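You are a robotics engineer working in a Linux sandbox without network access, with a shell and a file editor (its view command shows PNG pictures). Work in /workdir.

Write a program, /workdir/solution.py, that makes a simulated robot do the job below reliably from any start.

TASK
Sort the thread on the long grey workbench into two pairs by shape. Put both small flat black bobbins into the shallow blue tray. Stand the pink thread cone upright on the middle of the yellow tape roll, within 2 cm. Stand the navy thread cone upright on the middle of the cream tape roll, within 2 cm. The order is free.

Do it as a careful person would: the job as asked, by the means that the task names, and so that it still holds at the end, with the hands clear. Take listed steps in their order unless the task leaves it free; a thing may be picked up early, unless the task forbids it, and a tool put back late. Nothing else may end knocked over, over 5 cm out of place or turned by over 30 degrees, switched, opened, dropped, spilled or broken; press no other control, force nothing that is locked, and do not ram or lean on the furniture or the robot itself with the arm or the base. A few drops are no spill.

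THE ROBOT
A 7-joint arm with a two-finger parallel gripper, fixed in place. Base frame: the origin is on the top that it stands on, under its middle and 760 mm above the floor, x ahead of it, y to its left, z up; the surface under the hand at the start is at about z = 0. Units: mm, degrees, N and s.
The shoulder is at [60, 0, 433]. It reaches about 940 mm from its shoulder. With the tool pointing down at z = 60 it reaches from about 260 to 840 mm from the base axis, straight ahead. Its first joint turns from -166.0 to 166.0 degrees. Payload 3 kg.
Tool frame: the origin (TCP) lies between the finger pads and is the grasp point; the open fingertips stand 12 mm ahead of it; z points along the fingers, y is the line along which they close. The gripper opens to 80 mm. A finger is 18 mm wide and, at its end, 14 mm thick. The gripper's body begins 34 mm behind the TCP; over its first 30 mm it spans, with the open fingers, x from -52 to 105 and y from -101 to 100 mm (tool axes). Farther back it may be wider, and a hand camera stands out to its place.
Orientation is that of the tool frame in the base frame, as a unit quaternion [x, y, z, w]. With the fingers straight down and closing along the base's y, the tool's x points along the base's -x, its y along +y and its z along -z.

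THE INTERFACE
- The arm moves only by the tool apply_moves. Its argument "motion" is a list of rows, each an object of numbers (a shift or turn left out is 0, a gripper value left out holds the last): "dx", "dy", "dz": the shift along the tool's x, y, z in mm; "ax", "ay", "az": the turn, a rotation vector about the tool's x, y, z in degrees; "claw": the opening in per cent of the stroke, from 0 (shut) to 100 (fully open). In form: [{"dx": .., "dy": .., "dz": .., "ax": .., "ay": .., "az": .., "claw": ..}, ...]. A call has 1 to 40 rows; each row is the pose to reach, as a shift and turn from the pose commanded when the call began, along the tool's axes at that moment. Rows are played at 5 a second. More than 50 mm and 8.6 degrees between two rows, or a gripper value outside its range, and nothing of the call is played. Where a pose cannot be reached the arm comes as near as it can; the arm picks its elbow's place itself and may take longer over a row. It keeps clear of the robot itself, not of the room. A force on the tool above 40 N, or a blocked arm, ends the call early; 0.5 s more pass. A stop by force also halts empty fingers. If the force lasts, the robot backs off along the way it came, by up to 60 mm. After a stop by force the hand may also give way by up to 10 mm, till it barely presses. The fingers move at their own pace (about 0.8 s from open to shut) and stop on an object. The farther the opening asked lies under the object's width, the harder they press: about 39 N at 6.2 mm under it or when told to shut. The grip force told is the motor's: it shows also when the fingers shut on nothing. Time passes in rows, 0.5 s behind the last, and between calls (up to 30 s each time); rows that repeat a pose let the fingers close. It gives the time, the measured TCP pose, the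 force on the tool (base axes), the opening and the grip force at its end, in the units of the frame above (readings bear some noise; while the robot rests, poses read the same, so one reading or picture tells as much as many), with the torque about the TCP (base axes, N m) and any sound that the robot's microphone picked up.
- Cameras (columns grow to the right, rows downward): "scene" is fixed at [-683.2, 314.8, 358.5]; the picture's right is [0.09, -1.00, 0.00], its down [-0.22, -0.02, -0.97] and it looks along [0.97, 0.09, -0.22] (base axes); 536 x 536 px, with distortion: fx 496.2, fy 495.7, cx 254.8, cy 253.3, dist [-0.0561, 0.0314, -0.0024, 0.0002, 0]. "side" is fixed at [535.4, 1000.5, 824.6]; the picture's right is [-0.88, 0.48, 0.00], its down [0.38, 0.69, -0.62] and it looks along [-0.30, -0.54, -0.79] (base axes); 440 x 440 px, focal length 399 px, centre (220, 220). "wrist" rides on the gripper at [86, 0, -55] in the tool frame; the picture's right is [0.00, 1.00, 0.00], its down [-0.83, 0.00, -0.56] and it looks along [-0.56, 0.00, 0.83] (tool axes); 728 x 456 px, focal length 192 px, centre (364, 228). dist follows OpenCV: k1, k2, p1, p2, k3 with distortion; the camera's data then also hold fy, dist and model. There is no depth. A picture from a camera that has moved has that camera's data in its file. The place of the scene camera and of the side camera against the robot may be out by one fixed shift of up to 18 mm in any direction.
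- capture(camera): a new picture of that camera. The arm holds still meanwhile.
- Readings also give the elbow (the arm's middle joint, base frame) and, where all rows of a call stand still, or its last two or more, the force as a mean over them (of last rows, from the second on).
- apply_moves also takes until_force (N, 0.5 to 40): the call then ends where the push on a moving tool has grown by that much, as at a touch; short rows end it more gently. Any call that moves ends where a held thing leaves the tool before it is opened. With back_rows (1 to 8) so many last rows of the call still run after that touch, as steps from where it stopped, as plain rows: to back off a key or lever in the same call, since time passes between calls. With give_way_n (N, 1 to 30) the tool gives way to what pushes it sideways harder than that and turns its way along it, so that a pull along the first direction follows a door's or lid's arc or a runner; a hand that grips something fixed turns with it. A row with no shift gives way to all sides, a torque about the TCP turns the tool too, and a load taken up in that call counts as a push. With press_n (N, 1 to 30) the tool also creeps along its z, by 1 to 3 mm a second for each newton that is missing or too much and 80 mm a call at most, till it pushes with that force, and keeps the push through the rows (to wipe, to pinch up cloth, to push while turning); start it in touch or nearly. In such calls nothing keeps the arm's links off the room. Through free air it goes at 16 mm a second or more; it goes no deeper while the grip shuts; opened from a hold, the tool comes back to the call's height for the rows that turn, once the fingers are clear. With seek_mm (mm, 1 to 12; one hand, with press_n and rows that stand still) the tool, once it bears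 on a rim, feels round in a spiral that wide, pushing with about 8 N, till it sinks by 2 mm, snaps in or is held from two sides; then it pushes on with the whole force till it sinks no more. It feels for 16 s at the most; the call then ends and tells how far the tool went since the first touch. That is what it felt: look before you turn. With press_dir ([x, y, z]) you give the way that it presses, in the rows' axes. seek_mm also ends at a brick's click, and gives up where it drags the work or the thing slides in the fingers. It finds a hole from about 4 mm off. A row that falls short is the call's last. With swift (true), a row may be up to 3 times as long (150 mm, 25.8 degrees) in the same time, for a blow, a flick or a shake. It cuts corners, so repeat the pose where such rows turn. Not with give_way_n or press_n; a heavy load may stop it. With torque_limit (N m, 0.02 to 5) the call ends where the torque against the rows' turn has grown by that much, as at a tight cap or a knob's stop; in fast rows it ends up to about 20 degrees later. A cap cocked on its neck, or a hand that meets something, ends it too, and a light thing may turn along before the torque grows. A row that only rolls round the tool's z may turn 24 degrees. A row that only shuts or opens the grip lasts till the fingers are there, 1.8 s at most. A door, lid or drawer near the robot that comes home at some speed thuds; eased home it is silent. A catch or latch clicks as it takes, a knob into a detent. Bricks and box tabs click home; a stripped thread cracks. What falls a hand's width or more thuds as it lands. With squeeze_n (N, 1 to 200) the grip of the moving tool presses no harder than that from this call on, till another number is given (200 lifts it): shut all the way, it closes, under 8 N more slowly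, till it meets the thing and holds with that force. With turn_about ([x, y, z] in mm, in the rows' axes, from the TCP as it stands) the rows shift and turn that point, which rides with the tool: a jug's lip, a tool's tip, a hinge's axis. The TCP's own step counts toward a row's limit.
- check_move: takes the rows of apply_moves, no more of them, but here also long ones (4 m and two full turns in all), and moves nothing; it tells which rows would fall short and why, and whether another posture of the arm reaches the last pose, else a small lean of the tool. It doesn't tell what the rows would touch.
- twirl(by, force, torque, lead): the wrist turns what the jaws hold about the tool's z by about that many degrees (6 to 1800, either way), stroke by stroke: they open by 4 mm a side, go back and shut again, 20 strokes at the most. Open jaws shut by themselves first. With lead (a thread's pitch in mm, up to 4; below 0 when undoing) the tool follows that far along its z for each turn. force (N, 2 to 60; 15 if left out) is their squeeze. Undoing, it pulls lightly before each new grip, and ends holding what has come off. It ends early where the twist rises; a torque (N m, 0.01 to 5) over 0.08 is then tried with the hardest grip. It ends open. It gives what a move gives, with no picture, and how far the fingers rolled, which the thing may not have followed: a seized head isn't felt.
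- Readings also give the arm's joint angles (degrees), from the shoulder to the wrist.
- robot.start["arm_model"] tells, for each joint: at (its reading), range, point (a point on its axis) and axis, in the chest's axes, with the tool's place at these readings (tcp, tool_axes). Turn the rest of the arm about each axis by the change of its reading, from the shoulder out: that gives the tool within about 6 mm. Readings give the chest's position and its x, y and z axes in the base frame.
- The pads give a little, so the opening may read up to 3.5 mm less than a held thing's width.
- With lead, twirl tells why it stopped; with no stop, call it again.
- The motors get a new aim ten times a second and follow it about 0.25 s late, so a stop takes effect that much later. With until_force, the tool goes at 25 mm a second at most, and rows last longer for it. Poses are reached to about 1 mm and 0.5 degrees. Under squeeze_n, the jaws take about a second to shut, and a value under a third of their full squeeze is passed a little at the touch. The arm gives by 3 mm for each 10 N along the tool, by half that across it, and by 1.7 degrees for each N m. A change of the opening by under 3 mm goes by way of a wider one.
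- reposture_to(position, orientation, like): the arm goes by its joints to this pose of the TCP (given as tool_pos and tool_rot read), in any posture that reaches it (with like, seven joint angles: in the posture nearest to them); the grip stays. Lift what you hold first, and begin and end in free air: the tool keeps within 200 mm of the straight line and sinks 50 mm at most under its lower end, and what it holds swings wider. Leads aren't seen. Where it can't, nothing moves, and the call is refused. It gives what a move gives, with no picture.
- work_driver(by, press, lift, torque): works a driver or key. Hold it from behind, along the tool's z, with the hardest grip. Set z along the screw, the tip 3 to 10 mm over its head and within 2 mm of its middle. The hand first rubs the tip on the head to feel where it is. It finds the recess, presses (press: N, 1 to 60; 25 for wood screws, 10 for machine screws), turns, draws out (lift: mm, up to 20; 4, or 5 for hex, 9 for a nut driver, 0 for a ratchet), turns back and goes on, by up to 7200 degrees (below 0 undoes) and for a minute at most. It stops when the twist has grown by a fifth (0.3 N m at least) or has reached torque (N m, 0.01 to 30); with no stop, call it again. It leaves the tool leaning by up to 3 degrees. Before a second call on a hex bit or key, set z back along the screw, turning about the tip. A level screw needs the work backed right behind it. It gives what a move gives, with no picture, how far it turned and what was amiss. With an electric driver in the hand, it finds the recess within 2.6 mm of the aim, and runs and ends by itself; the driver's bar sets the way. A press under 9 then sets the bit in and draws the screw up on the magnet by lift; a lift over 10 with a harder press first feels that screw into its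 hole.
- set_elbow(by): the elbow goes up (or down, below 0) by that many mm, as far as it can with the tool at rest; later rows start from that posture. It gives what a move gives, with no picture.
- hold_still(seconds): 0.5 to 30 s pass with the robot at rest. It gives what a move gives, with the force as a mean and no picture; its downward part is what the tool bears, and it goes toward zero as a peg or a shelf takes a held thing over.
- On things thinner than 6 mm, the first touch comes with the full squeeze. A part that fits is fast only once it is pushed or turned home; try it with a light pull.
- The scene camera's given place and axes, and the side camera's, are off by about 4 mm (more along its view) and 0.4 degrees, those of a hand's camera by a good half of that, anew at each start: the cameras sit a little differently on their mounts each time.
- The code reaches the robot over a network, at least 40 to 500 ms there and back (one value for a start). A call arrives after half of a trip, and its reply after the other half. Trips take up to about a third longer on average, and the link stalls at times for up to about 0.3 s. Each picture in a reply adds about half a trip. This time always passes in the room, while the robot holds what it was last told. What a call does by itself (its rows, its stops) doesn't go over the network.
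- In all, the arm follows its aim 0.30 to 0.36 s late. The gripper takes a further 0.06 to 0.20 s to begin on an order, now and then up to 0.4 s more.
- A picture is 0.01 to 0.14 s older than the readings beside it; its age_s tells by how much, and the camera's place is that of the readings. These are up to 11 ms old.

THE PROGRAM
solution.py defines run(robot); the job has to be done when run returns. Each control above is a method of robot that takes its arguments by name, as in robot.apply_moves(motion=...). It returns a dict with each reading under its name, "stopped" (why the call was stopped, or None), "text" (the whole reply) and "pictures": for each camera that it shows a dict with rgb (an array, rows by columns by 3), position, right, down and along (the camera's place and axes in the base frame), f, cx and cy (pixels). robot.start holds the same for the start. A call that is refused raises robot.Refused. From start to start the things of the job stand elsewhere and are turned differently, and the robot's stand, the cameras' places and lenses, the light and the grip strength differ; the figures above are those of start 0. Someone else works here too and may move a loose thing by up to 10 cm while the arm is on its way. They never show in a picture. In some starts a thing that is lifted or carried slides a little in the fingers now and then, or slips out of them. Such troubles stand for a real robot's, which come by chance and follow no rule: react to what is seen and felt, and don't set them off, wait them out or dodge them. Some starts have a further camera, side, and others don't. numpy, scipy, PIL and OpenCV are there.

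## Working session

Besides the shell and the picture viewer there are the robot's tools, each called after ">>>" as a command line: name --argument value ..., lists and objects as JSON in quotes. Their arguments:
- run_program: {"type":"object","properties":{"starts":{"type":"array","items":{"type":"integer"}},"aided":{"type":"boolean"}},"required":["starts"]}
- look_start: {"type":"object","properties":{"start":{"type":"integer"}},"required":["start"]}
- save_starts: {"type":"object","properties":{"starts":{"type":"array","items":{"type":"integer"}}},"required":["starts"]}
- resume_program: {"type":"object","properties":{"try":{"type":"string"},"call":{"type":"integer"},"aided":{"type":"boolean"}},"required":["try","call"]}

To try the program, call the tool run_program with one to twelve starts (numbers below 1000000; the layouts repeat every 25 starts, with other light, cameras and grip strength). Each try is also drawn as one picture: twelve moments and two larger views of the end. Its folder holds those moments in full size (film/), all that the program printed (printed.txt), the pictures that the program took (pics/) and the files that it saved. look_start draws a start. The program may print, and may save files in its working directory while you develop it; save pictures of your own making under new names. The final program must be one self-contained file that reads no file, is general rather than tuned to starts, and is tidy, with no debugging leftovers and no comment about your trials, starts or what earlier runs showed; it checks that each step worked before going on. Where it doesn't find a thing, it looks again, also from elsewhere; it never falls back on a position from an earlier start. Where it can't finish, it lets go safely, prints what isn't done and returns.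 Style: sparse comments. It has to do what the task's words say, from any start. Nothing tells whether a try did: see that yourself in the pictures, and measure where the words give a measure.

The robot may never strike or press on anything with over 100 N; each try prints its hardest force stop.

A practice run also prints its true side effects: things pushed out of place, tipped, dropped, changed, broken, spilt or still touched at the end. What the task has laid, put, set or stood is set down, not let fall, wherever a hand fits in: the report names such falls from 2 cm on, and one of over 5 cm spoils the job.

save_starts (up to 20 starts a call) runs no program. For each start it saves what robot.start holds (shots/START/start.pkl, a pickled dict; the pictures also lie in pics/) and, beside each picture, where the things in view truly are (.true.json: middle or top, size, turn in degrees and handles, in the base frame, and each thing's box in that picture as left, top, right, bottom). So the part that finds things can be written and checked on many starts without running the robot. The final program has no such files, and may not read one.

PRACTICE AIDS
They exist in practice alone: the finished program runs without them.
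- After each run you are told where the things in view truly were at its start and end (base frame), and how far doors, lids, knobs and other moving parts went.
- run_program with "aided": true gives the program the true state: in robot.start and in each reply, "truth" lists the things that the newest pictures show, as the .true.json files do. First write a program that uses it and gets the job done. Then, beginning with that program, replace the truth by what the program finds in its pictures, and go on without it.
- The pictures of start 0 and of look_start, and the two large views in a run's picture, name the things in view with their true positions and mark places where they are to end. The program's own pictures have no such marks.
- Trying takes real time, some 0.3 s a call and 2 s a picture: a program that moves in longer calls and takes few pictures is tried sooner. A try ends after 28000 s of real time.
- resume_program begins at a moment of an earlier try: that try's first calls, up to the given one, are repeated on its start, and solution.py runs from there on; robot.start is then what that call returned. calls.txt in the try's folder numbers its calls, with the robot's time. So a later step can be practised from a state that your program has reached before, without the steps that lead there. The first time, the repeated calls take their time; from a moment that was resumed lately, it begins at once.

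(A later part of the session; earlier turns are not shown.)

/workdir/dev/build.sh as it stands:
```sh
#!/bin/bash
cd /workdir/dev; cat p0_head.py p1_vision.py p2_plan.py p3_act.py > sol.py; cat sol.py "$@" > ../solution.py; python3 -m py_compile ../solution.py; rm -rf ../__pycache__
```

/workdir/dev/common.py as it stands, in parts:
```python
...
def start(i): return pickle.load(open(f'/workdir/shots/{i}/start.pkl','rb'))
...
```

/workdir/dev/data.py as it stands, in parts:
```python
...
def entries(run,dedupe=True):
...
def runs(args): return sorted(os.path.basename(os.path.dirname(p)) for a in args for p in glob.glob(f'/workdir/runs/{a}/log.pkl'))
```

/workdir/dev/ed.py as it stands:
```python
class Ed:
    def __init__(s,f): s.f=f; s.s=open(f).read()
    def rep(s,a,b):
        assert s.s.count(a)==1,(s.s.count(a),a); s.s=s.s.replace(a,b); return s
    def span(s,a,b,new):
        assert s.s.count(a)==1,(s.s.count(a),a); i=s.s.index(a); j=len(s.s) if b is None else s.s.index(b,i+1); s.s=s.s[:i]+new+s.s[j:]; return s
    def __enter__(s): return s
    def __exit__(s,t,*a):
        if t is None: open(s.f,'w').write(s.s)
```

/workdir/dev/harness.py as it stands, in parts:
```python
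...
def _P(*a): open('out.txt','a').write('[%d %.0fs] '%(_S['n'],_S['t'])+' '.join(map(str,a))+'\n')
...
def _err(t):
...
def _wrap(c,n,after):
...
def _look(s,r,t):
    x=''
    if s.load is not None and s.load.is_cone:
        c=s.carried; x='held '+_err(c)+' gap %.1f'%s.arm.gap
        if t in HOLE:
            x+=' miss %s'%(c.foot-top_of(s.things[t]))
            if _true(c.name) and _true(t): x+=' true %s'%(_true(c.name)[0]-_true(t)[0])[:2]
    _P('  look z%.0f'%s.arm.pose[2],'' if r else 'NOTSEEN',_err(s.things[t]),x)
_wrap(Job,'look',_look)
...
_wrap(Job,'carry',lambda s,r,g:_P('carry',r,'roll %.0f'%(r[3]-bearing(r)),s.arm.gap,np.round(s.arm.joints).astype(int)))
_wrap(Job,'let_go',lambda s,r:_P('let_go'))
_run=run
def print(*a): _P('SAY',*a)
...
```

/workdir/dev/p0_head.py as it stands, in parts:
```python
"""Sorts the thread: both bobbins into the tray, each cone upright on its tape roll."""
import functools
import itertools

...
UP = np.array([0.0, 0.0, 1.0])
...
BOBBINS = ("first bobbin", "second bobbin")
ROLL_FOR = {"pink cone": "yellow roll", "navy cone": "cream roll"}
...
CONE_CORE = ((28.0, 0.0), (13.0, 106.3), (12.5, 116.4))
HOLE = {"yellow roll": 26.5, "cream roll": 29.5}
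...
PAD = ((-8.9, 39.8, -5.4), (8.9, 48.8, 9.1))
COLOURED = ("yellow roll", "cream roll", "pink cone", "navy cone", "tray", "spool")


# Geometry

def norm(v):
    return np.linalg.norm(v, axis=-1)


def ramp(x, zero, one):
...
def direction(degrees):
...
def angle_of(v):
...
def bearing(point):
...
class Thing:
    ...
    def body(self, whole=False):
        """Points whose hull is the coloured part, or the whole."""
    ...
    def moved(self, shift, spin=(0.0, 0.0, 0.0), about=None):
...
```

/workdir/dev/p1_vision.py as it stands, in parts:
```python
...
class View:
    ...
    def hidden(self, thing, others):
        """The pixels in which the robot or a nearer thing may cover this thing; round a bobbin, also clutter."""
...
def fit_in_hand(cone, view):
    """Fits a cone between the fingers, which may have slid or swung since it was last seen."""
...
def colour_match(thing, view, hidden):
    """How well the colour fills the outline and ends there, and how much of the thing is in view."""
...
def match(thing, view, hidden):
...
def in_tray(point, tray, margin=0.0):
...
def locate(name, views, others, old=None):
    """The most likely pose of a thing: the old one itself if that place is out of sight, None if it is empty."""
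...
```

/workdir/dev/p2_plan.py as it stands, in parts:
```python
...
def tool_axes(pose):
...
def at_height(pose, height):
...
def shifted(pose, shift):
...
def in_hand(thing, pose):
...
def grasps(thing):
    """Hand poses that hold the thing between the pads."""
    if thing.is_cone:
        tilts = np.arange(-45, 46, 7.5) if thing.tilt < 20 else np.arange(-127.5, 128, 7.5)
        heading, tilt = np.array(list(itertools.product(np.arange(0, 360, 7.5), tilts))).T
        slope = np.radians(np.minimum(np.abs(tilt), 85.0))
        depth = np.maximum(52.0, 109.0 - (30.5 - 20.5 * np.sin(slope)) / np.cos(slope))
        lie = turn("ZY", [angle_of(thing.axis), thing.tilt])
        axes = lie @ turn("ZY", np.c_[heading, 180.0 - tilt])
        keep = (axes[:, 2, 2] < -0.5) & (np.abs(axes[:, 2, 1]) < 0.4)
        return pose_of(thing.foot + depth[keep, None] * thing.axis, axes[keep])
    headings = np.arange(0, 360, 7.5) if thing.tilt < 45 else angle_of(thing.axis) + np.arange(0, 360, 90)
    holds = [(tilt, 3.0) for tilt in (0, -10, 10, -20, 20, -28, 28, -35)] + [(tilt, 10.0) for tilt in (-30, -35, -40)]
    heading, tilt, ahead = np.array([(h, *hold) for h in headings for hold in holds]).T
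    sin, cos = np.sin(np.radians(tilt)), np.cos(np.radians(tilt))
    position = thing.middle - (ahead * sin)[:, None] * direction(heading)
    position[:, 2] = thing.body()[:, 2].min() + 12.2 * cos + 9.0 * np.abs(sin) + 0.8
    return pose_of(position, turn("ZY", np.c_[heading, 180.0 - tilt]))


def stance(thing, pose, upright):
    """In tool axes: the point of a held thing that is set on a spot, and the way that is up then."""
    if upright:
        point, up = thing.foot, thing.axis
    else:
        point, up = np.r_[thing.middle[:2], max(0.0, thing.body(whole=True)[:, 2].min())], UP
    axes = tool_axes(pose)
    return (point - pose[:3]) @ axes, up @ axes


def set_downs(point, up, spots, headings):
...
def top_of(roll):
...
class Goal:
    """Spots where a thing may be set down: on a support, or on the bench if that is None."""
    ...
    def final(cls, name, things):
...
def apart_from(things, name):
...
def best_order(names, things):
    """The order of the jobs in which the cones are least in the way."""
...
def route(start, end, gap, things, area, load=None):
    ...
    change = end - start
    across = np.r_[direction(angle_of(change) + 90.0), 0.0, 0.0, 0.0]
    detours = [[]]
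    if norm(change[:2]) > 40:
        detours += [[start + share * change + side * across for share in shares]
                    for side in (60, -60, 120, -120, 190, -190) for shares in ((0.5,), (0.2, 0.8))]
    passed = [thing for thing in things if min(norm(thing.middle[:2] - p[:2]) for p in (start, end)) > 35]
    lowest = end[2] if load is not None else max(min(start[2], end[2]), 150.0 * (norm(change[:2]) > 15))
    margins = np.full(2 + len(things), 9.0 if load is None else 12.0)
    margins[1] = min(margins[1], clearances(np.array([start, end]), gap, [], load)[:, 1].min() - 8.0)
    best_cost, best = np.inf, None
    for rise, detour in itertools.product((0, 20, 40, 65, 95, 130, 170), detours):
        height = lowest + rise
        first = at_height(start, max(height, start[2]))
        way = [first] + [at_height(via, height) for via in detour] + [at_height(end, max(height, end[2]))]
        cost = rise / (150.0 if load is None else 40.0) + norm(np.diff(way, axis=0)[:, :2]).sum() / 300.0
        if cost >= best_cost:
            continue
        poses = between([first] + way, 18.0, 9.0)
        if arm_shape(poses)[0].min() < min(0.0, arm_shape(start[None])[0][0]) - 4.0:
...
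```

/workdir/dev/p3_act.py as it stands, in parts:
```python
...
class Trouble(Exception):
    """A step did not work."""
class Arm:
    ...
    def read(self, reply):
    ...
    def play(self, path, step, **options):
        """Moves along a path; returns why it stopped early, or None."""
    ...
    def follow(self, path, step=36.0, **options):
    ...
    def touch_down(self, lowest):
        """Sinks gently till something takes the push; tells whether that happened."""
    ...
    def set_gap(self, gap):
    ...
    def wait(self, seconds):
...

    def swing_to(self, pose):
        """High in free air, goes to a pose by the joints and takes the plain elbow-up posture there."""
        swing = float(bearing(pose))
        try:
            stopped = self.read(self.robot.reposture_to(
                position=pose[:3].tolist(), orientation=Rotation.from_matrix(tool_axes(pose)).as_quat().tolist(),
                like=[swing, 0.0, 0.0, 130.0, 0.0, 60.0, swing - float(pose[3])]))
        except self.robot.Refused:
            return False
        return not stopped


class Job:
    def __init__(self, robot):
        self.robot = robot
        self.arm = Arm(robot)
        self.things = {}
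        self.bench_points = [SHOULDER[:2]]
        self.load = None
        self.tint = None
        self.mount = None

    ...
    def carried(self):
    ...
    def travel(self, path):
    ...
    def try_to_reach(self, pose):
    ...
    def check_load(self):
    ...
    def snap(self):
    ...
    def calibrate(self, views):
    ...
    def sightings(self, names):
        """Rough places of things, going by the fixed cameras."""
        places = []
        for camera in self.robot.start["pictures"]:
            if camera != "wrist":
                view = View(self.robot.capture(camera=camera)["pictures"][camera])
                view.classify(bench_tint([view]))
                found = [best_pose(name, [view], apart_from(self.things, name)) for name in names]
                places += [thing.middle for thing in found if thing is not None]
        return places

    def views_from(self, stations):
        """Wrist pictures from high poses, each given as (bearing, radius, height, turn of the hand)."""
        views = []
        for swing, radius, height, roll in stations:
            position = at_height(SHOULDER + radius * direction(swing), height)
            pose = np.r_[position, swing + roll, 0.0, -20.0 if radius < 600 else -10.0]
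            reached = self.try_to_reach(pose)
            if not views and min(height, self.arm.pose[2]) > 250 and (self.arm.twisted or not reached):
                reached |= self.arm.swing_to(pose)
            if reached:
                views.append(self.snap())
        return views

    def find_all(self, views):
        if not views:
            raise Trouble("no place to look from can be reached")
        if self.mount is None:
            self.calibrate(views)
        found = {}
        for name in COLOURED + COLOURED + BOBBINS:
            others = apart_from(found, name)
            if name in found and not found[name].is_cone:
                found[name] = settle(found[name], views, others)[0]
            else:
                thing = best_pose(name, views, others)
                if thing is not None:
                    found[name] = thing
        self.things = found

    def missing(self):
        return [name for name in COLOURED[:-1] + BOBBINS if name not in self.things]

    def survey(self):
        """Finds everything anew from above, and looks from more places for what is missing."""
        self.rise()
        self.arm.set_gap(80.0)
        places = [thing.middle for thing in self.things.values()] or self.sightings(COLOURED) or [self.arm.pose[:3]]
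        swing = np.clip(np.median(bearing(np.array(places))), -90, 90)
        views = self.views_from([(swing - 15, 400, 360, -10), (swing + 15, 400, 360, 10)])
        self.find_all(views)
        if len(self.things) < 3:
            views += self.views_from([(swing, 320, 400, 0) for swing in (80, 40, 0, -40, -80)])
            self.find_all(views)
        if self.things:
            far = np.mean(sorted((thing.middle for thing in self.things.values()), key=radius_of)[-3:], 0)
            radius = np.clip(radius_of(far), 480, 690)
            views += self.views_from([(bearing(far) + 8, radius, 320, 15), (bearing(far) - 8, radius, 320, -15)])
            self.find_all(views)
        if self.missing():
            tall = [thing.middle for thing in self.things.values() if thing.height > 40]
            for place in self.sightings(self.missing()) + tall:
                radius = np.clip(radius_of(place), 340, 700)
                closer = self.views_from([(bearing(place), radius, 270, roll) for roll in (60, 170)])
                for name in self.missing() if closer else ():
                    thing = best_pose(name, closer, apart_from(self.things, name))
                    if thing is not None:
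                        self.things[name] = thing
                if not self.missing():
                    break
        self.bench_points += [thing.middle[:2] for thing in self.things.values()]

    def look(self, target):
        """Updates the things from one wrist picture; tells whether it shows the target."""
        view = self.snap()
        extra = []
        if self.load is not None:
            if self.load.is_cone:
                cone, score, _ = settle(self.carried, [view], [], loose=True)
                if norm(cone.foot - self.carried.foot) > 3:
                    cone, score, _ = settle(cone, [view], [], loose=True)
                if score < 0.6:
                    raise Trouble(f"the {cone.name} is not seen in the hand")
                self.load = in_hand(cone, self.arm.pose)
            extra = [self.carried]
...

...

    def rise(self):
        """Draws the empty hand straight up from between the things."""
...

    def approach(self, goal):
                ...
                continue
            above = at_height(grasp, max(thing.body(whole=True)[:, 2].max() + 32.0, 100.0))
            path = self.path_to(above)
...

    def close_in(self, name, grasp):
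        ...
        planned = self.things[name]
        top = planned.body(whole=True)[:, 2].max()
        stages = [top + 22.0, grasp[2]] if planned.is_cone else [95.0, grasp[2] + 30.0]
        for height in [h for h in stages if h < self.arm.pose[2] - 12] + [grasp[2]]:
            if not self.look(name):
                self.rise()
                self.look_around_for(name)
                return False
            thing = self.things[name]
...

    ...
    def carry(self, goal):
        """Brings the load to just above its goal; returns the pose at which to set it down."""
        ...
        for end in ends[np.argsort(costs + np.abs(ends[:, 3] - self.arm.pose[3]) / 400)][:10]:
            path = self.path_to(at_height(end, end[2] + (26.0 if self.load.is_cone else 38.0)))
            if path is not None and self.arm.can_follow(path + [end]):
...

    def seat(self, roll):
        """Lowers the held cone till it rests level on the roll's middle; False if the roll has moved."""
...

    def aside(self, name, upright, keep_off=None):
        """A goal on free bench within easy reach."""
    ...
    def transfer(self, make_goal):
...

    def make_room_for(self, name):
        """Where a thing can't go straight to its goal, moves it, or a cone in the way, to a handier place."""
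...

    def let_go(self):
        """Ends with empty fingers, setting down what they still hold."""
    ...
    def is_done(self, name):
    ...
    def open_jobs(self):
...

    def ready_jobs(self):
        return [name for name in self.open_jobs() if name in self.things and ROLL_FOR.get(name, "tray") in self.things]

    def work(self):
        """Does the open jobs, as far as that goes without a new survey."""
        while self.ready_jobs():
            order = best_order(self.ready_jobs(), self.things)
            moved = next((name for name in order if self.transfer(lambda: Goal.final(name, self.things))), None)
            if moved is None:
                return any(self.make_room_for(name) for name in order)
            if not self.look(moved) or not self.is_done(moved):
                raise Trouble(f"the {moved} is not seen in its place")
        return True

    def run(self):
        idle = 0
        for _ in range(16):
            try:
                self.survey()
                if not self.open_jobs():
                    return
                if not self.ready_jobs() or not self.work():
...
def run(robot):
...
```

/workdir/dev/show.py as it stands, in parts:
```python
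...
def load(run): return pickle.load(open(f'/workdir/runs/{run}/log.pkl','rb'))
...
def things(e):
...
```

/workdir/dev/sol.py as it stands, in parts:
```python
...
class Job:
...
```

View /workdir/start0/pics/000_side.png

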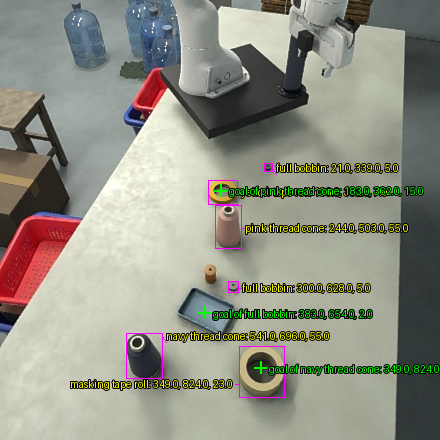

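```bash
cd /workdir/dev && cp -r /workdir/dev /workdir/dev_bak1 && python3 - <<'E'
from ed import Ed
with Ed('p0_head.py') as e:
    e.rep('import functools\n','import collections\nimport functools\n')
    e.rep('''"tray", "spool")
''','''"tray", "spool")
SEEN, HIDDEN, GONE = "seen", "hidden", "gone"

# The way out from behind the stand's post: hand places with headings, then joint angles.
ROUND_THE_POST = ((-200, 340, 50), (-320, 240, 100), (-350, 60, 150))
OVER_THE_BASE = ((150, -25, 35, 155, 15, 50, 0), (155, -70, 25, 135, 0, 100, 0), (155, -65, 25, 115, 0, 50, 0),
                 (155, -60, 0, 105, 0, -10, 0), (70, -60, 0, 105, 0, -10, 0), (70, -65, 0, 115, 0, 50, 0),
                 (70, -60, 0, 135, 0, 100, 0), (70, -10, 0, 137, 0, 70, 0))
''')
with Ed('p2_plan.py') as e:
    e.span('    holds = [(tilt, 3.0)','    sin, cos =','''    heading, tilt = np.array(list(itertools.product(headings, (0, -10, 10, -20, 20, -28, 28, -35, -40, -45)))).T
''')
    e.rep('(ahead * sin)[:, None]','(2.0 * sin)[:, None]')
    e.rep('thing.body()[:, 2].min() + 12.2','thing.bottom + 12.2')
    e.rep('max(0.0, thing.body(whole=True)[:, 2].min())','max(0.0, thing.bottom)')
    e.rep('9.0 if load is None else 12.0','9.0')
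    e.rep('(0, 20, 40, 65, 95, 130, 170)','(0, 12, 28, 45, 65, 95, 130, 170)')
with Ed('p3_act.py') as e:
    e.span('    def swing_to(self, pose):','class Job:','''    def by_joints(self, position, axes, joints):
        try:
            return not self.read(self.robot.reposture_to(
                position=position.tolist(), orientation=Rotation.from_matrix(axes).as_quat().tolist(),
                like=[float(angle) for angle in joints]))
        except self.robot.Refused:
            return False

    def swing_to(self, pose):
        """High in free air, goes to a pose by the joints and takes the plain elbow-up posture there."""
        return self.by_joints(pose[:3], tool_axes(pose), [bearing(pose), 0, 0, 130, 0, 60, bearing(pose) - pose[3]])

    def tool_at(self, joints):
        model = self.robot.start["arm_model"]
        origin, axes = np.array(self.robot.start["chest position"], float), np.eye(3)
        for angle, zero, point, axis in zip(joints, model["at"], model["point"], model["axis"]):
            spin = Rotation.from_rotvec(np.multiply(axis, angle - zero), degrees=True).as_matrix()
            origin, axes = origin + axes @ (point - spin @ point), axes @ spin
        return origin + axes @ model["tcp"], axes @ np.transpose(model["tool_axes"])

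    def unhook(self):
        """Frees a forearm that lies behind the stand's post."""
        self.follow([np.array([x, y, 340.0, heading, 0.0, 0.0]) for x, y, heading in ROUND_THE_POST], 15.0)
        if not all(self.by_joints(*self.tool_at(joints), joints) for joints in OVER_THE_BASE):
            raise Trouble("the arm is caught behind the post")


''')
    e.rep('''        self.load = None
        self.tint = None''','''        self.tries = collections.Counter()
        self.load = None
        self.tint = None''')
    e.rep('found = [best_pose(name, [view]','found = [locate(name, [view]')
    e.rep('''                reached |= self.arm.swing_to(pose)
''','''                reached |= self.arm.swing_to(pose)
                if not reached and self.arm.twisted and bearing(self.arm.pose) > 100:
                    self.arm.unhook()
                    reached = self.try_to_reach(pose)
''')
    e.span('    def find_all(self, views):','    def missing(self):','''    def find(self, names, views):
        if not views:
            raise Trouble("no place to look from can be reached")
        if self.mount is None:
            self.calibrate(views)
        # New things are fitted twice, the second time knowing what covers them.
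        for name in [name for name in names if name in COLOURED and name not in self.things] + list(names):
            old = self.things.pop(name, None)
            thing = locate(name, views, list(self.things.values()), old)
            if thing is not None:
                self.things[name] = thing

''')
    e.s=e.s.replace('self.find_all(views)','self.find(COLOURED + BOBBINS, views)')
    e.rep('Finds everything anew from above','Finds everything from above')
    e.span('                for name in self.missing() if closer else ():','                if not self.missing():','''                if closer:
                    self.find(self.missing(), closer)
''')
    e.span('    def look(self, target):','    def rise(self):','''    def see_load(self, view):
        cone = fit_in_hand(self.carried, view)
        if colour_match(cone, view, view.robot_mask)[0] < 0.5:
            raise Trouble(f"the {cone.name} is not seen in the hand")
        self.load = in_hand(cone, self.arm.pose)

    def look(self, target):
        """Updates the things from one wrist picture; tells whether the target is seen, hidden or gone."""
        view, state = self.snap(), GONE
        if self.load is not None and self.load.is_cone:
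            self.see_load(view)
        held = [] if self.load is None else [self.carried]
        for name in sorted(self.things, key=lambda name: (name not in ROLL_FOR, name != target)):
            old, others = self.things[name], apart_from(self.things, name) + held
            if name != target and (norm(old.middle - view.position) > 420
                                   or match(old, view, view.hidden(old, others))[1] < 0.7):
                continue
            new = locate(name, [view], others, old)
            if new is None:
                continue
            if name == target:
                state = HIDDEN if new is old else SEEN
            if name == target or new.doubt < old.doubt or norm(new.middle - old.middle) > 4 + 2 * new.doubt:
                self.things[name] = new
        return state

    def look_around_for(self, target):
        here = self.arm.pose
        for side in (180, 90, -90, 0):
            pose = shifted(here, 75 * direction(here[3] + side) + 15 * UP)
            if self.try_to_reach(pose) and self.look(target) == SEEN:
                return
        raise Trouble(f"the {target} is no longer where it was")

''')
    e.rep('max(thing.body(whole=True)[:, 2].max() + 32.0, 100.0)','max(thing.top + 32.0, 100.0)')
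    e.rep('''        top = planned.body(whole=True)[:, 2].max()
        stages = [top + 22.0,''','''        stages = [planned.top + 22.0,''')
    e.rep('''            if not self.look(name):
                self.rise()
                self.look_around_for(name)
                return False''','''            if self.look(name) == GONE:
                self.rise()
                if self.look(name) != SEEN:
                    del self.things[name]
                    raise Trouble(f"the {name} is no longer where it was")
                return False''')
    e.rep('(26.0 if self.load.is_cone else 38.0)','(20.0 if self.load.is_cone else 28.0)')
    e.span('    def seat(self, roll):','    def aside(self','''    def sink_to(self, end):
        """Lowers the load onto a spot till it touches; tells whether it did so at about the expected height."""
        height = max(self.arm.pose[2], end[2] + 7.0)
        self.arm.play([at_height(self.arm.pose, height), at_height(end, height), at_height(end, end[2] + 7.0)],
                      4.0, until_force=5.0)
        self.check_load()
        touched = self.arm.touch_down(end[2] - 6.0)
        self.check_load()
        return touched and abs(self.arm.pose[2] - end[2]) < 4.5

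    def has_moved(self, planned, limit):
        return self.look(planned.name) == GONE or norm(self.things[planned.name].body() - planned.body()).max() > limit

    def stands_alone(self):
        """Loosens the grip on a cone, and takes hold of it again if it leans."""
        self.arm.set_gap(self.arm.gap + 10.0)
        self.arm.wait(1.0)
        self.see_load(self.snap())
        cone, tcp = self.carried, self.arm.pose[:3]
        if cone.tilt < 3.5:
            return True
        off_axis = cone.foot + cone.axis * (tcp[2] - cone.foot[2]) / cone.axis[2] - tcp
        sideways = tool_axes(self.arm.pose)[:, 1]
        self.arm.follow([shifted(self.arm.pose, off_axis - sideways * (off_axis @ sideways))], 4.0)
        self.arm.set_gap(0.0)
        self.load = in_hand(cone, self.arm.pose)
        self.check_load()
        return False

    def seat(self, roll):
        """Stands the held cone level on the roll's middle; False if the roll has moved."""
        # The foot spans the hole only just, so it tips in unless it is well centred.
        slack = max(0.5, CONE_CORE[0][0] - HOLE[roll.name])
        trim, touched = np.zeros(3), False
        for attempt in range(20):
            spot = top_of(self.things[roll.name]) + trim
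            miss = self.carried.foot - spot
            if not touched or self.carried.tilt > 1.2 + 0.1 * attempt or norm(miss) > 5:
                touched = self.sink_to(set_downs(self.load.foot, self.load.axis, [spot], [self.arm.pose[3]])[0])
                if touched:
                    self.load = in_hand(self.carried.moved((spot[2] - self.carried.bottom) * UP), self.arm.pose)
            elif norm(miss[:2]) > slack + 0.04 * attempt or miss[2] > 2:
                self.travel([shifted(self.arm.pose, 0.9 * UP - miss)])
            elif self.stands_alone():
                return True
            else:
                trim, touched = trim + 1.5 * direction(angle_of(self.carried.axis)), False
                self.travel([shifted(self.arm.pose, 18.0 * UP)])
            if self.has_moved(roll, 12.0):
                return False
        raise Trouble(f"the {self.load.name} could not be centred on the {roll.name}")

    def lower(self, end, support):
        """Lowers the load onto its support, or onto the bench; False if the support has moved."""
        if support is not None and support.name in HOLE:
            return self.seat(support)
        self.sink_to(end)
        return support is None or (not self.has_moved(support, 8.0)
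                                   and in_tray(self.carried.middle, self.things["tray"], 12.0))

    def release(self, gap):
        thing, self.load = self.carried, None
        self.arm.set_gap(gap)
        self.things[thing.name] = thing
        self.rise()

    def place(self, make_goal):
        seen_from_aside = False
        for _ in range(6):
            goal = make_goal()
            end = self.carry(goal)
            support = self.things.get(goal.support)
            if support is not None:
                state = self.look(support.name)
                if state == GONE or (state == HIDDEN and not seen_from_aside):
                    self.look_around_for(support.name)
                    seen_from_aside = True
                    continue
                planned, support = support, self.things[support.name]
                if norm(support.body() - planned.body()).max() > 8:
                    continue
                end = shifted(end, support.foot - planned.foot)
            if self.lower(end, support):
                self.release(goal.gap)
                return
            self.travel([shifted(self.arm.pose, 28.0 * UP)])
        raise Trouble(f"the {goal.name} could not be set down")

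''')
    e.span('    def make_room_for(self, name):','    def let_go(self):','''    def move_aside(self, thing, keep_off=None):
        return self.transfer(lambda: self.aside(thing.name, thing.is_cone and thing.tilt < 20, keep_off))

    def make_room_for(self, name):
        """Where a thing can't go straight to its goal, moves it, or a cone in the way, to a handier place."""
        places = [self.things[name].middle, self.things[ROLL_FOR.get(name, "tray")].middle]
        if self.move_aside(self.things[name]):
            return True
        pairs = [(norm(cone.middle - place), cone, place)
                 for cone in apart_from(self.things, name) if cone.is_cone for place in places]
        return any(self.move_aside(cone, place)
                   for distance, cone, place in sorted(pairs, key=lambda pair: pair[0]) if distance < 260)

''')
    e.span('    def ready_jobs(self):','    def run(self):','''    def ready_jobs(self):
        return [name for name in self.open_jobs()
                if name in self.things and ROLL_FOR.get(name, "tray") in self.things and self.tries[name] < 8]

    def try_job(self, name):
        self.tries[name] += 1
        if not self.transfer(lambda: Goal.final(name, self.things)):
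            return False
        if self.look(name) == GONE or not self.is_done(name):
            raise Trouble(f"the {name} is not seen in its place")
        return True

    def work(self):
        """Does the open jobs, as far as that goes without a new survey; False if nothing can be moved."""
        while self.ready_jobs():
            order = sorted(best_order(self.ready_jobs(), self.things), key=lambda name: self.tries[name] // 3)
            if not any(self.try_job(name) for name in order):
                return any(self.make_room_for(name) for name in order)
        return True

''')
    e.rep('for _ in range(16):','for _ in range(20):')
with Ed('harness.py') as e:
    e.rep("'' if r else 'NOTSEEN'","'' if r==SEEN else r.upper()")
    e.rep("_wrap(Job,'let_go'","""_wrap(Job,'stands_alone',lambda s,r:_P('  alone',r,_err(s.carried)))
_wrap(Job,'sink_to',lambda s,r,e:_P('  sink',r,'dz %.1f'%(s.arm.pose[2]-e[2])))
_wrap(Job,'let_go'""")
E
./build.sh harness.py; export OMP_NUM_THREADS=1; (python3 t_plan.py 0 1 2 3 4 5 6 7 8 9 10 11 12 > /tmp/a.txt &  python3 t_plan.py 13 14 15 16 17 18 19 20 21 22 23 24 > /tmp/b.txt; wait); cat /tmp/a.txt /tmp/b.txt
```

```text
0 2s  | fi 3.5 t0 r38>-34 h107/1 | se 5.3 t0 r-39>-33 h54/0 | pi 0.4 t0 r-2>-4 h52/0 | na 2.5 t38 r-3>-3 h83/0
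1 2s  | fi 2.8 t0 r3>77 h54/1 | pi 0.4 t0 r-3>-1 h52/1 | se 4.6 t0 r32>79 h54/0 | na 1.2 t22 r-2>2 h83/0
2 2s  | fi 3.0 t-10 r-8>70 h70/0 | pi 0.5 t-8 r-3>0 h52/0 | na 2.8 t38 r28>1 h83/0 | se 4.4 t0 r-12>73 h70/1
3 2s  | fi 3.9 t-10 r2>61 h54/1 | se 5.7 t0 r60>64 h54/0 | pi 0.5 t-8 r2>2 h85/0 | na 3.1 t38 r-0>-32 h83/0
4 2s  | fi 3.2 t-10 r-10>76 h54/0 | se 4.8 t0 r-64>79 h54/0 | pi 0.5 t-8 r2>1 h85/2 | na 1.3 t22 r2>-1 h83/0
5 1s  | fi 4.9 t-20 r24>153 h107/0 | pi 0.4 t0 r-4>-2 h52/0 | na 1.3 t22 r3>4 h83/0 | se 18.1 t-45 r206>155 h87/2
6 3s  | fi 2.6 t0 r-2>-55 h70/1 | se 4.7 t0 r119>-57 h70/0 | pi 1.2 t22 r2>-3 h52/0 | na 0.5 t-8 r1>2 h83/0
7 3s  | fi 3.4 t0 r-4>34 h70/1 | se 5.1 t0 r-11>36 h107/2 | pi 0.5 t-8 r2>1 h52/1 | na 0.8 t15 r2>-1 h83/0
8 3s  | fi 3.8 t-10 r-66>-34 h54/0 | se 5.5 t0 r5>-37 h70/0 | pi 0.5 t8 r-3>-1 h52/0 | na 0.4 t0 r3>-3 h83/0
9 3s  | se 3.4 t-10 r89>-59 h70/2 | na 0.4 t0 r1>-2 h83/0 | fi 4.8 t0 r-61>-61 h70/2 | pi 0.8 t15 r0>-1 h52/0
10 2s  | fi 3.3 t0 r3>-24 h54/0 | se 4.9 t0 r-3>-26 h54/0 | pi 1.9 t30 r1>2 h52/0 | na 1.0 t-22 r1>-2 h83/0
11 3s  | fi 2.8 t0 r-8>-46 h54/0 | se 4.0 t0 r-36>-48 h54/1 | pi 0.7 t15 r-1>-2 h52/0 | na 0.5 t-8 r-4>-0 h83/0
12 3s  | pi 1.1 t-22 r-0>-2 h52/0 | fi 3.4 t0 r16>85 h54/0 | se 4.8 t0 r14>89 h70/1 | na 1.7 t30 r4>2 h83/0
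13 2s  | se 3.2 t0 r-3>81 h54/0 | pi 2.4 t-38 r2>-1 h52/0 | fi 6.2 t-20 r28>-96 h70/0 | na 1.7 t30 r-2>-3 h83/0
14 3s  | pi 0.6 t-8 r-3>-2 h52/0 | fi 3.6 t0 r21>-70 h54/0 | na 0.4 t-0 r-3>3 h83/0 | se 5.2 t0 r-3>-67 h70/1
15 3s  | fi 2.6 t0 r-2>51 h54/0 | se 4.0 t0 r1>53 h70/1 | pi 0.8 t-15 r-18>1 h52/0 | na 2.2 t30 r1>-1 h83/0
16 2s  | fi 3.0 t0 r66>-31 h54/0 | se 4.5 t0 r-1>-33 h70/0 | pi 1.3 t22 r-1>-0 h52/0 | na 1.6 t-30 r-0>4 h83/0
17 2s  | fi 4.3 t10 r151>57 h54/0 | pi 0.4 t-0 r-2>1 h52/0 | se 4.3 t0 r-11>55 h70/0 | na 1.1 t22 r1>3 h83/0
18 2s  | fi 4.6 t-28 r-6>54 h70/0 | pi 0.5 t-8 r0>3 h52/0 | na 0.5 t8 r-1>2 h83/0 | se 4.2 t0 r-3>56 h54/0
19 2s  | fi 3.5 t-10 r5>93 h54/1 | pi 0.6 t0 r48>-3 h52/0 | se 4.4 t0 r2>-85 h107/1 | na 1.2 t22 r0>2 h83/0
20 3s  | fi 2.5 t0 r-8>-56 h107/2 | se 4.5 t0 r44>-58 h70/1 | pi 0.5 t0 r4>3 h52/0 | na 0.4 t0 r-0>-1 h83/0
21 3s  | pi 0.6 t8 r-52>-2 h85/2 | fi 3.0 t0 r17>-21 h70/0 | na 0.6 t-8 r2>-3 h83/0 | se 5.0 t10 r-48>-22 h54/1
22 3s  | fi 4.8 t-28 r31>-80 h54/2 | pi 3.0 t38 r40>-2 h52/0 | se 4.2 t0 r2>-83 h54/1 | na 1.1 t-22 r0>2 h83/0
23 3s  | na 0.5 t-8 r-2>3 h83/0 | fi 2.5 t0 r-0>-53 h54/0 | pi 0.5 t7 r4>2 h52/1 | se 4.0 t0 r-22>-55 h54/1
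24 3s  | fi 4.8 t-10 r45>5 h54/1 | pi 0.5 t8 r-3>-1 h52/0 | se 8.1 t10 r136>20 h70/0 | na 0.4 t-0 r3>1 h83/0
```

```bash
cd /workdir/dev && cat > t_survey.py <<'E'
import time
from data import *
class R: start=None
for run in runs(sys.argv[1:]):
    E=[e for e in entries(run,False) if e['cam']=='wrist'][:4]
    if len(E)<4: continue
    V=[view(e) for e in E]; W=E[-1]['W']
    j=Job.__new__(Job); j.things={}; j.mount=0
    t0=time.time(); j.find(COLOURED+BOBBINS,V[:2]); m=j.missing(); j.find(COLOURED+BOBBINS,V)
    s=''
    for n in COLOURED+BOBBINS:
        t=j.things.get(n)
        if t is None: s+=' %s MISSING'%n[:3]; continue
        d=min(norm(t.foot-W[k].foot) for k in (BOBBINS if n in BOBBINS else [n]))
        s+=' %s %.1f%s'%(n[:3],d,' TILT%.0f'%t.tilt if t.tilt>.1 else '')
    print(run,'%.0fs'%(time.time()-t0),s,m)
E
export OMP_NUM_THREADS=1; (python3 t_survey.py '011*' > /tmp/a.txt & python3 t_survey.py '009*' '008*' > /tmp/b.txt; wait); cat /tmp/a.txt /tmp/b.txt
```

```text
011_start1 17s  yel 0.9 cre 0.4 pin 1.9 nav 2.4 tra 1.4 spo 1.4 fir 1.9 sec 1.6 ['cream roll', 'navy cone', 'second bobbin']
011_start10 21s  yel 2.4 cre 3.2 pin 3.6 nav 2.8 tra 2.1 spo 1.7 fir 1.9 sec 2.2 ['yellow roll']
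011_start11 10s  yel 0.7 cre 1.7 pin 0.6 nav 0.4 tra 1.2 spo 1.6 fir 2.0 sec 1.6 []
011_start12 7s  yel 1.0 cre 1.1 pin 0.7 nav 1.4 tra 2.5 spo 1.4 fir 2.0 sec 1.2 []
011_start14 4s  yel 1.9 cre 2.1 pin 1.5 nav 1.7 tra 1.9 spo 0.9 fir 3.2 sec 1.8 ['cream roll']
011_start15 7s  yel 1.6 cre 0.4 pin 0.9 nav 0.5 tra 2.6 spo 1.0 fir 1.2 sec 1.8 []
011_start2 12s  yel 1.4 cre 2.4 pin 2.1 nav 0.5 tra 2.9 spo 1.3 fir 1.8 sec 1.9 ['second bobbin']
011_start3 4s  yel 1.4 cre 1.3 pin 0.7 nav 1.7 tra 1.0 spo 1.3 fir 1.4 sec 0.8 ['cream roll']
011_start6 9s  yel 0.4 cre 1.4 pin 3.7 nav 0.6 tra 1.0 spo 0.4 fir 2.0 sec 1.5 ['yellow roll', 'pink cone']
011_start7 8s  yel 0.3 cre 0.7 pin 1.0 nav 0.2 tra 1.2 spo 0.7 fir 0.4 sec 1.2 []
011_start8 8s  yel 1.8 cre 1.0 pin 1.4 nav 1.4 tra 0.8 spo 0.2 fir 0.6 sec 1.4 ['pink cone']
008_start4 9s  yel 0.8 cre 1.3 pin 1.0 nav 1.2 tra 1.5 spo 1.1 fir 1.0 sec 1.8 ['navy cone']
009_start13 15s  yel 2.3 cre 2.4 pin 2.1 nav 1.3 tra 3.8 spo 1.9 fir 2.4 sec MISSING ['second bobbin']
009_start17 17s  yel 1.9 cre 1.0 pin 1.5 nav 1.5 tra 2.7 spo 1.4 fir 1.3 sec 2.2 ['cream roll', 'second bobbin']
009_start4 9s  yel 0.8 cre 1.2 pin 1.0 nav 1.1 tra 1.7 spo 1.0 fir 1.0 sec 1.8 ['navy cone']
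009_start5 8s  yel 1.0 cre 0.3 pin 1.0 nav 0.3 tra 2.4 spo 0.5 fir 1.5 sec 0.9 ['cream roll', 'navy cone']
009_start9 13s  yel 0.4 cre 1.4 pin 1.1 nav 1.6 tra 2.4 spo 1.3 fir 0.4 sec 0.4 ['yellow roll', 'navy cone']
```

>>> run_program --starts '[0,5,13,16]' --aided true

```text
start 0: the program ran to its end; ended at 226 s after 139 calls; force stops 0; side effects: none; picture: runs/015_start0/film.png
truly, at the start (base frame, mm): full bobbin middle [21.0, 339.0, 5.0], turned 129.0 degrees; bobbin tray top [383.0, 654.0, 2.0], turned 125.0 degrees; full bobbin middle [300.0, 628.0, 5.0], turned 0.0 degrees; pink thread cone middle [244.0, 503.0, 55.0], turned -88.0 degrees; yellow tape roll middle [183.0, 362.0, 7.0], turned 4.0 degrees; navy thread cone middle [541.0, 696.0, 55.0], turned -110.0 degrees; masking tape roll middle [349.0, 824.0, 23.0], turned 45.0 degrees
truly, at the end (base frame, mm): full bobbin middle [371.0, 646.0, 9.0], turned 24.0 degrees; bobbin tray top [383.0, 655.0, 2.0], turned 125.0 degrees; full bobbin middle [395.0, 663.0, 9.0], turned -97.0 degrees; pink thread cone middle [183.0, 363.0, 68.0], turned -89.0 degrees; yellow tape roll middle [183.0, 362.0, 7.0], turned 4.0 degrees; navy thread cone middle [350.0, 825.0, 99.0], turned -95.0 degrees; masking tape roll middle [350.0, 825.0, 23.0], turned 45.0 degrees; thread spool middle [335.0, 584.0, 22.0], turned 45.0 degrees; bobbin tray middle [383.0, 655.0, 8.0], turned 125.0 degrees

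start 5: the program ran to its end; ended at 765 s after 377 calls; force stops 0; side effects: cone pink tipped; cone pink on the floor; cone pink was dropped, not set down; picture: runs/015_start5/film.png
truly, at the start (base frame, mm): full bobbin middle [306.0, 234.0, 5.0], turned -83.0 degrees; bobbin tray top [515.0, 680.0, 2.0], turned -53.0 degrees; full bobbin middle [753.0, 477.0, 5.0], turned 67.0 degrees; pink thread cone middle [485.0, 370.0, 55.0], turned 101.0 degrees; yellow tape roll middle [412.0, 289.0, 7.0], turned 145.0 degrees; navy thread cone middle [618.0, 496.0, 55.0], turned -121.0 degrees; masking tape roll middle [697.0, 563.0, 23.0], turned 123.0 degrees; thread spool middle [541.0, 470.0, 22.0], turned 45.0 degrees
truly, at the end (base frame, mm): full bobbin middle [505.0, 672.0, 9.0], turned 45.0 degrees; bobbin tray top [515.0, 681.0, 2.0], turned -53.0 degrees; full bobbin middle [525.0, 688.0, 9.0], turned 80.0 degrees; yellow tape roll middle [413.0, 289.0, 7.0], turned 145.0 degrees; navy thread cone middle [698.0, 563.0, 99.0], turned -121.0 degrees; masking tape roll middle [699.0, 563.0, 23.0], turned 123.0 degrees; thread spool middle [541.0, 470.0, 22.0], turned 45.0 degrees; bobbin tray middle [515.0, 681.0, 8.0], turned -53.0 degrees

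start 13: the program ran to its end; ended at 254 s after 142 calls; force stops 0; side effects: none; picture: runs/015_start13/film.png
truly, at the start (base frame, mm): full bobbin middle [127.0, -226.0, 5.0], turned -10.0 degrees; bobbin tray top [535.0, -196.0, 2.0], turned -35.0 degrees; full bobbin middle [447.0, -598.0, 5.0], turned 76.0 degrees; pink thread cone middle [221.0, -309.0, 55.0], turned 40.0 degrees; yellow tape roll middle [229.0, 4.0, 7.0], turned 171.0 degrees; navy thread cone middle [603.0, -649.0, 55.0], turned 125.0 degrees; masking tape roll middle [752.0, -471.0, 23.0], turned 71.0 degrees; thread spool middle [385.0, -315.0, 22.0], turned -45.0 degrees
truly, at the end (base frame, mm): full bobbin middle [545.0, -187.0, 9.0], turned 94.0 degrees; bobbin tray top [538.0, -199.0, 2.0], turned -35.0 degrees; full bobbin middle [529.0, -212.0, 9.0], turned -174.0 degrees; pink thread cone middle [229.0, 5.0, 68.0], turned 100.0 degrees; yellow tape roll middle [229.0, 4.0, 7.0], turned 171.0 degrees; navy thread cone middle [752.0, -472.0, 99.0], turned 140.0 degrees; masking tape roll middle [751.0, -471.0, 23.0], turned 71.0 degrees; thread spool middle [385.0, -315.0, 22.0], turned -45.0 degrees; bobbin tray middle [538.0, -199.0, 8.0], turned -35.0 degrees

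start 16: the program ran to its end; ended at 189 s after 127 calls; force stops 0; side effects: none; picture: runs/015_start16/film.png
truly, at the start (base frame, mm): full bobbin middle [243.0, -642.0, 5.0], turned -44.0 degrees; bobbin tray top [214.0, -508.0, 2.0], turned 167.0 degrees; full bobbin middle [133.0, -460.0, 5.0], turned 134.0 degrees; pink thread cone middle [494.0, -716.0, 55.0], turned 76.0 degrees; yellow tape roll middle [445.0, -499.0, 7.0], turned -122.0 degrees; navy thread cone middle [262.0, -344.0, 55.0], turned 149.0 degrees; masking tape roll middle [19.0, -210.0, 23.0], turned 97.0 degrees; thread spool middle [308.0, -450.0, 22.0], turned 135.0 degrees; bobbin tray middle [214.0, -508.0, 8.0], turned 167.0 degrees
truly, at the end (base frame, mm): full bobbin middle [211.0, -522.0, 9.0], turned -71.0 degrees; bobbin tray top [214.0, -508.0, 2.0], turned 167.0 degrees; full bobbin middle [217.0, -496.0, 9.0], turned -128.0 degrees; pink thread cone middle [446.0, -499.0, 68.0], turned 83.0 degrees; yellow tape roll middle [445.0, -499.0, 7.0], turned -122.0 degrees; navy thread cone middle [19.0, -209.0, 99.0], turned 110.0 degrees; masking tape roll middle [19.0, -210.0, 23.0], turned 97.0 degrees; thread spool middle [308.0, -450.0, 22.0], turned 135.0 degrees; bobbin tray middle [214.0, -508.0, 8.0], turned 167.0 degrees
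```

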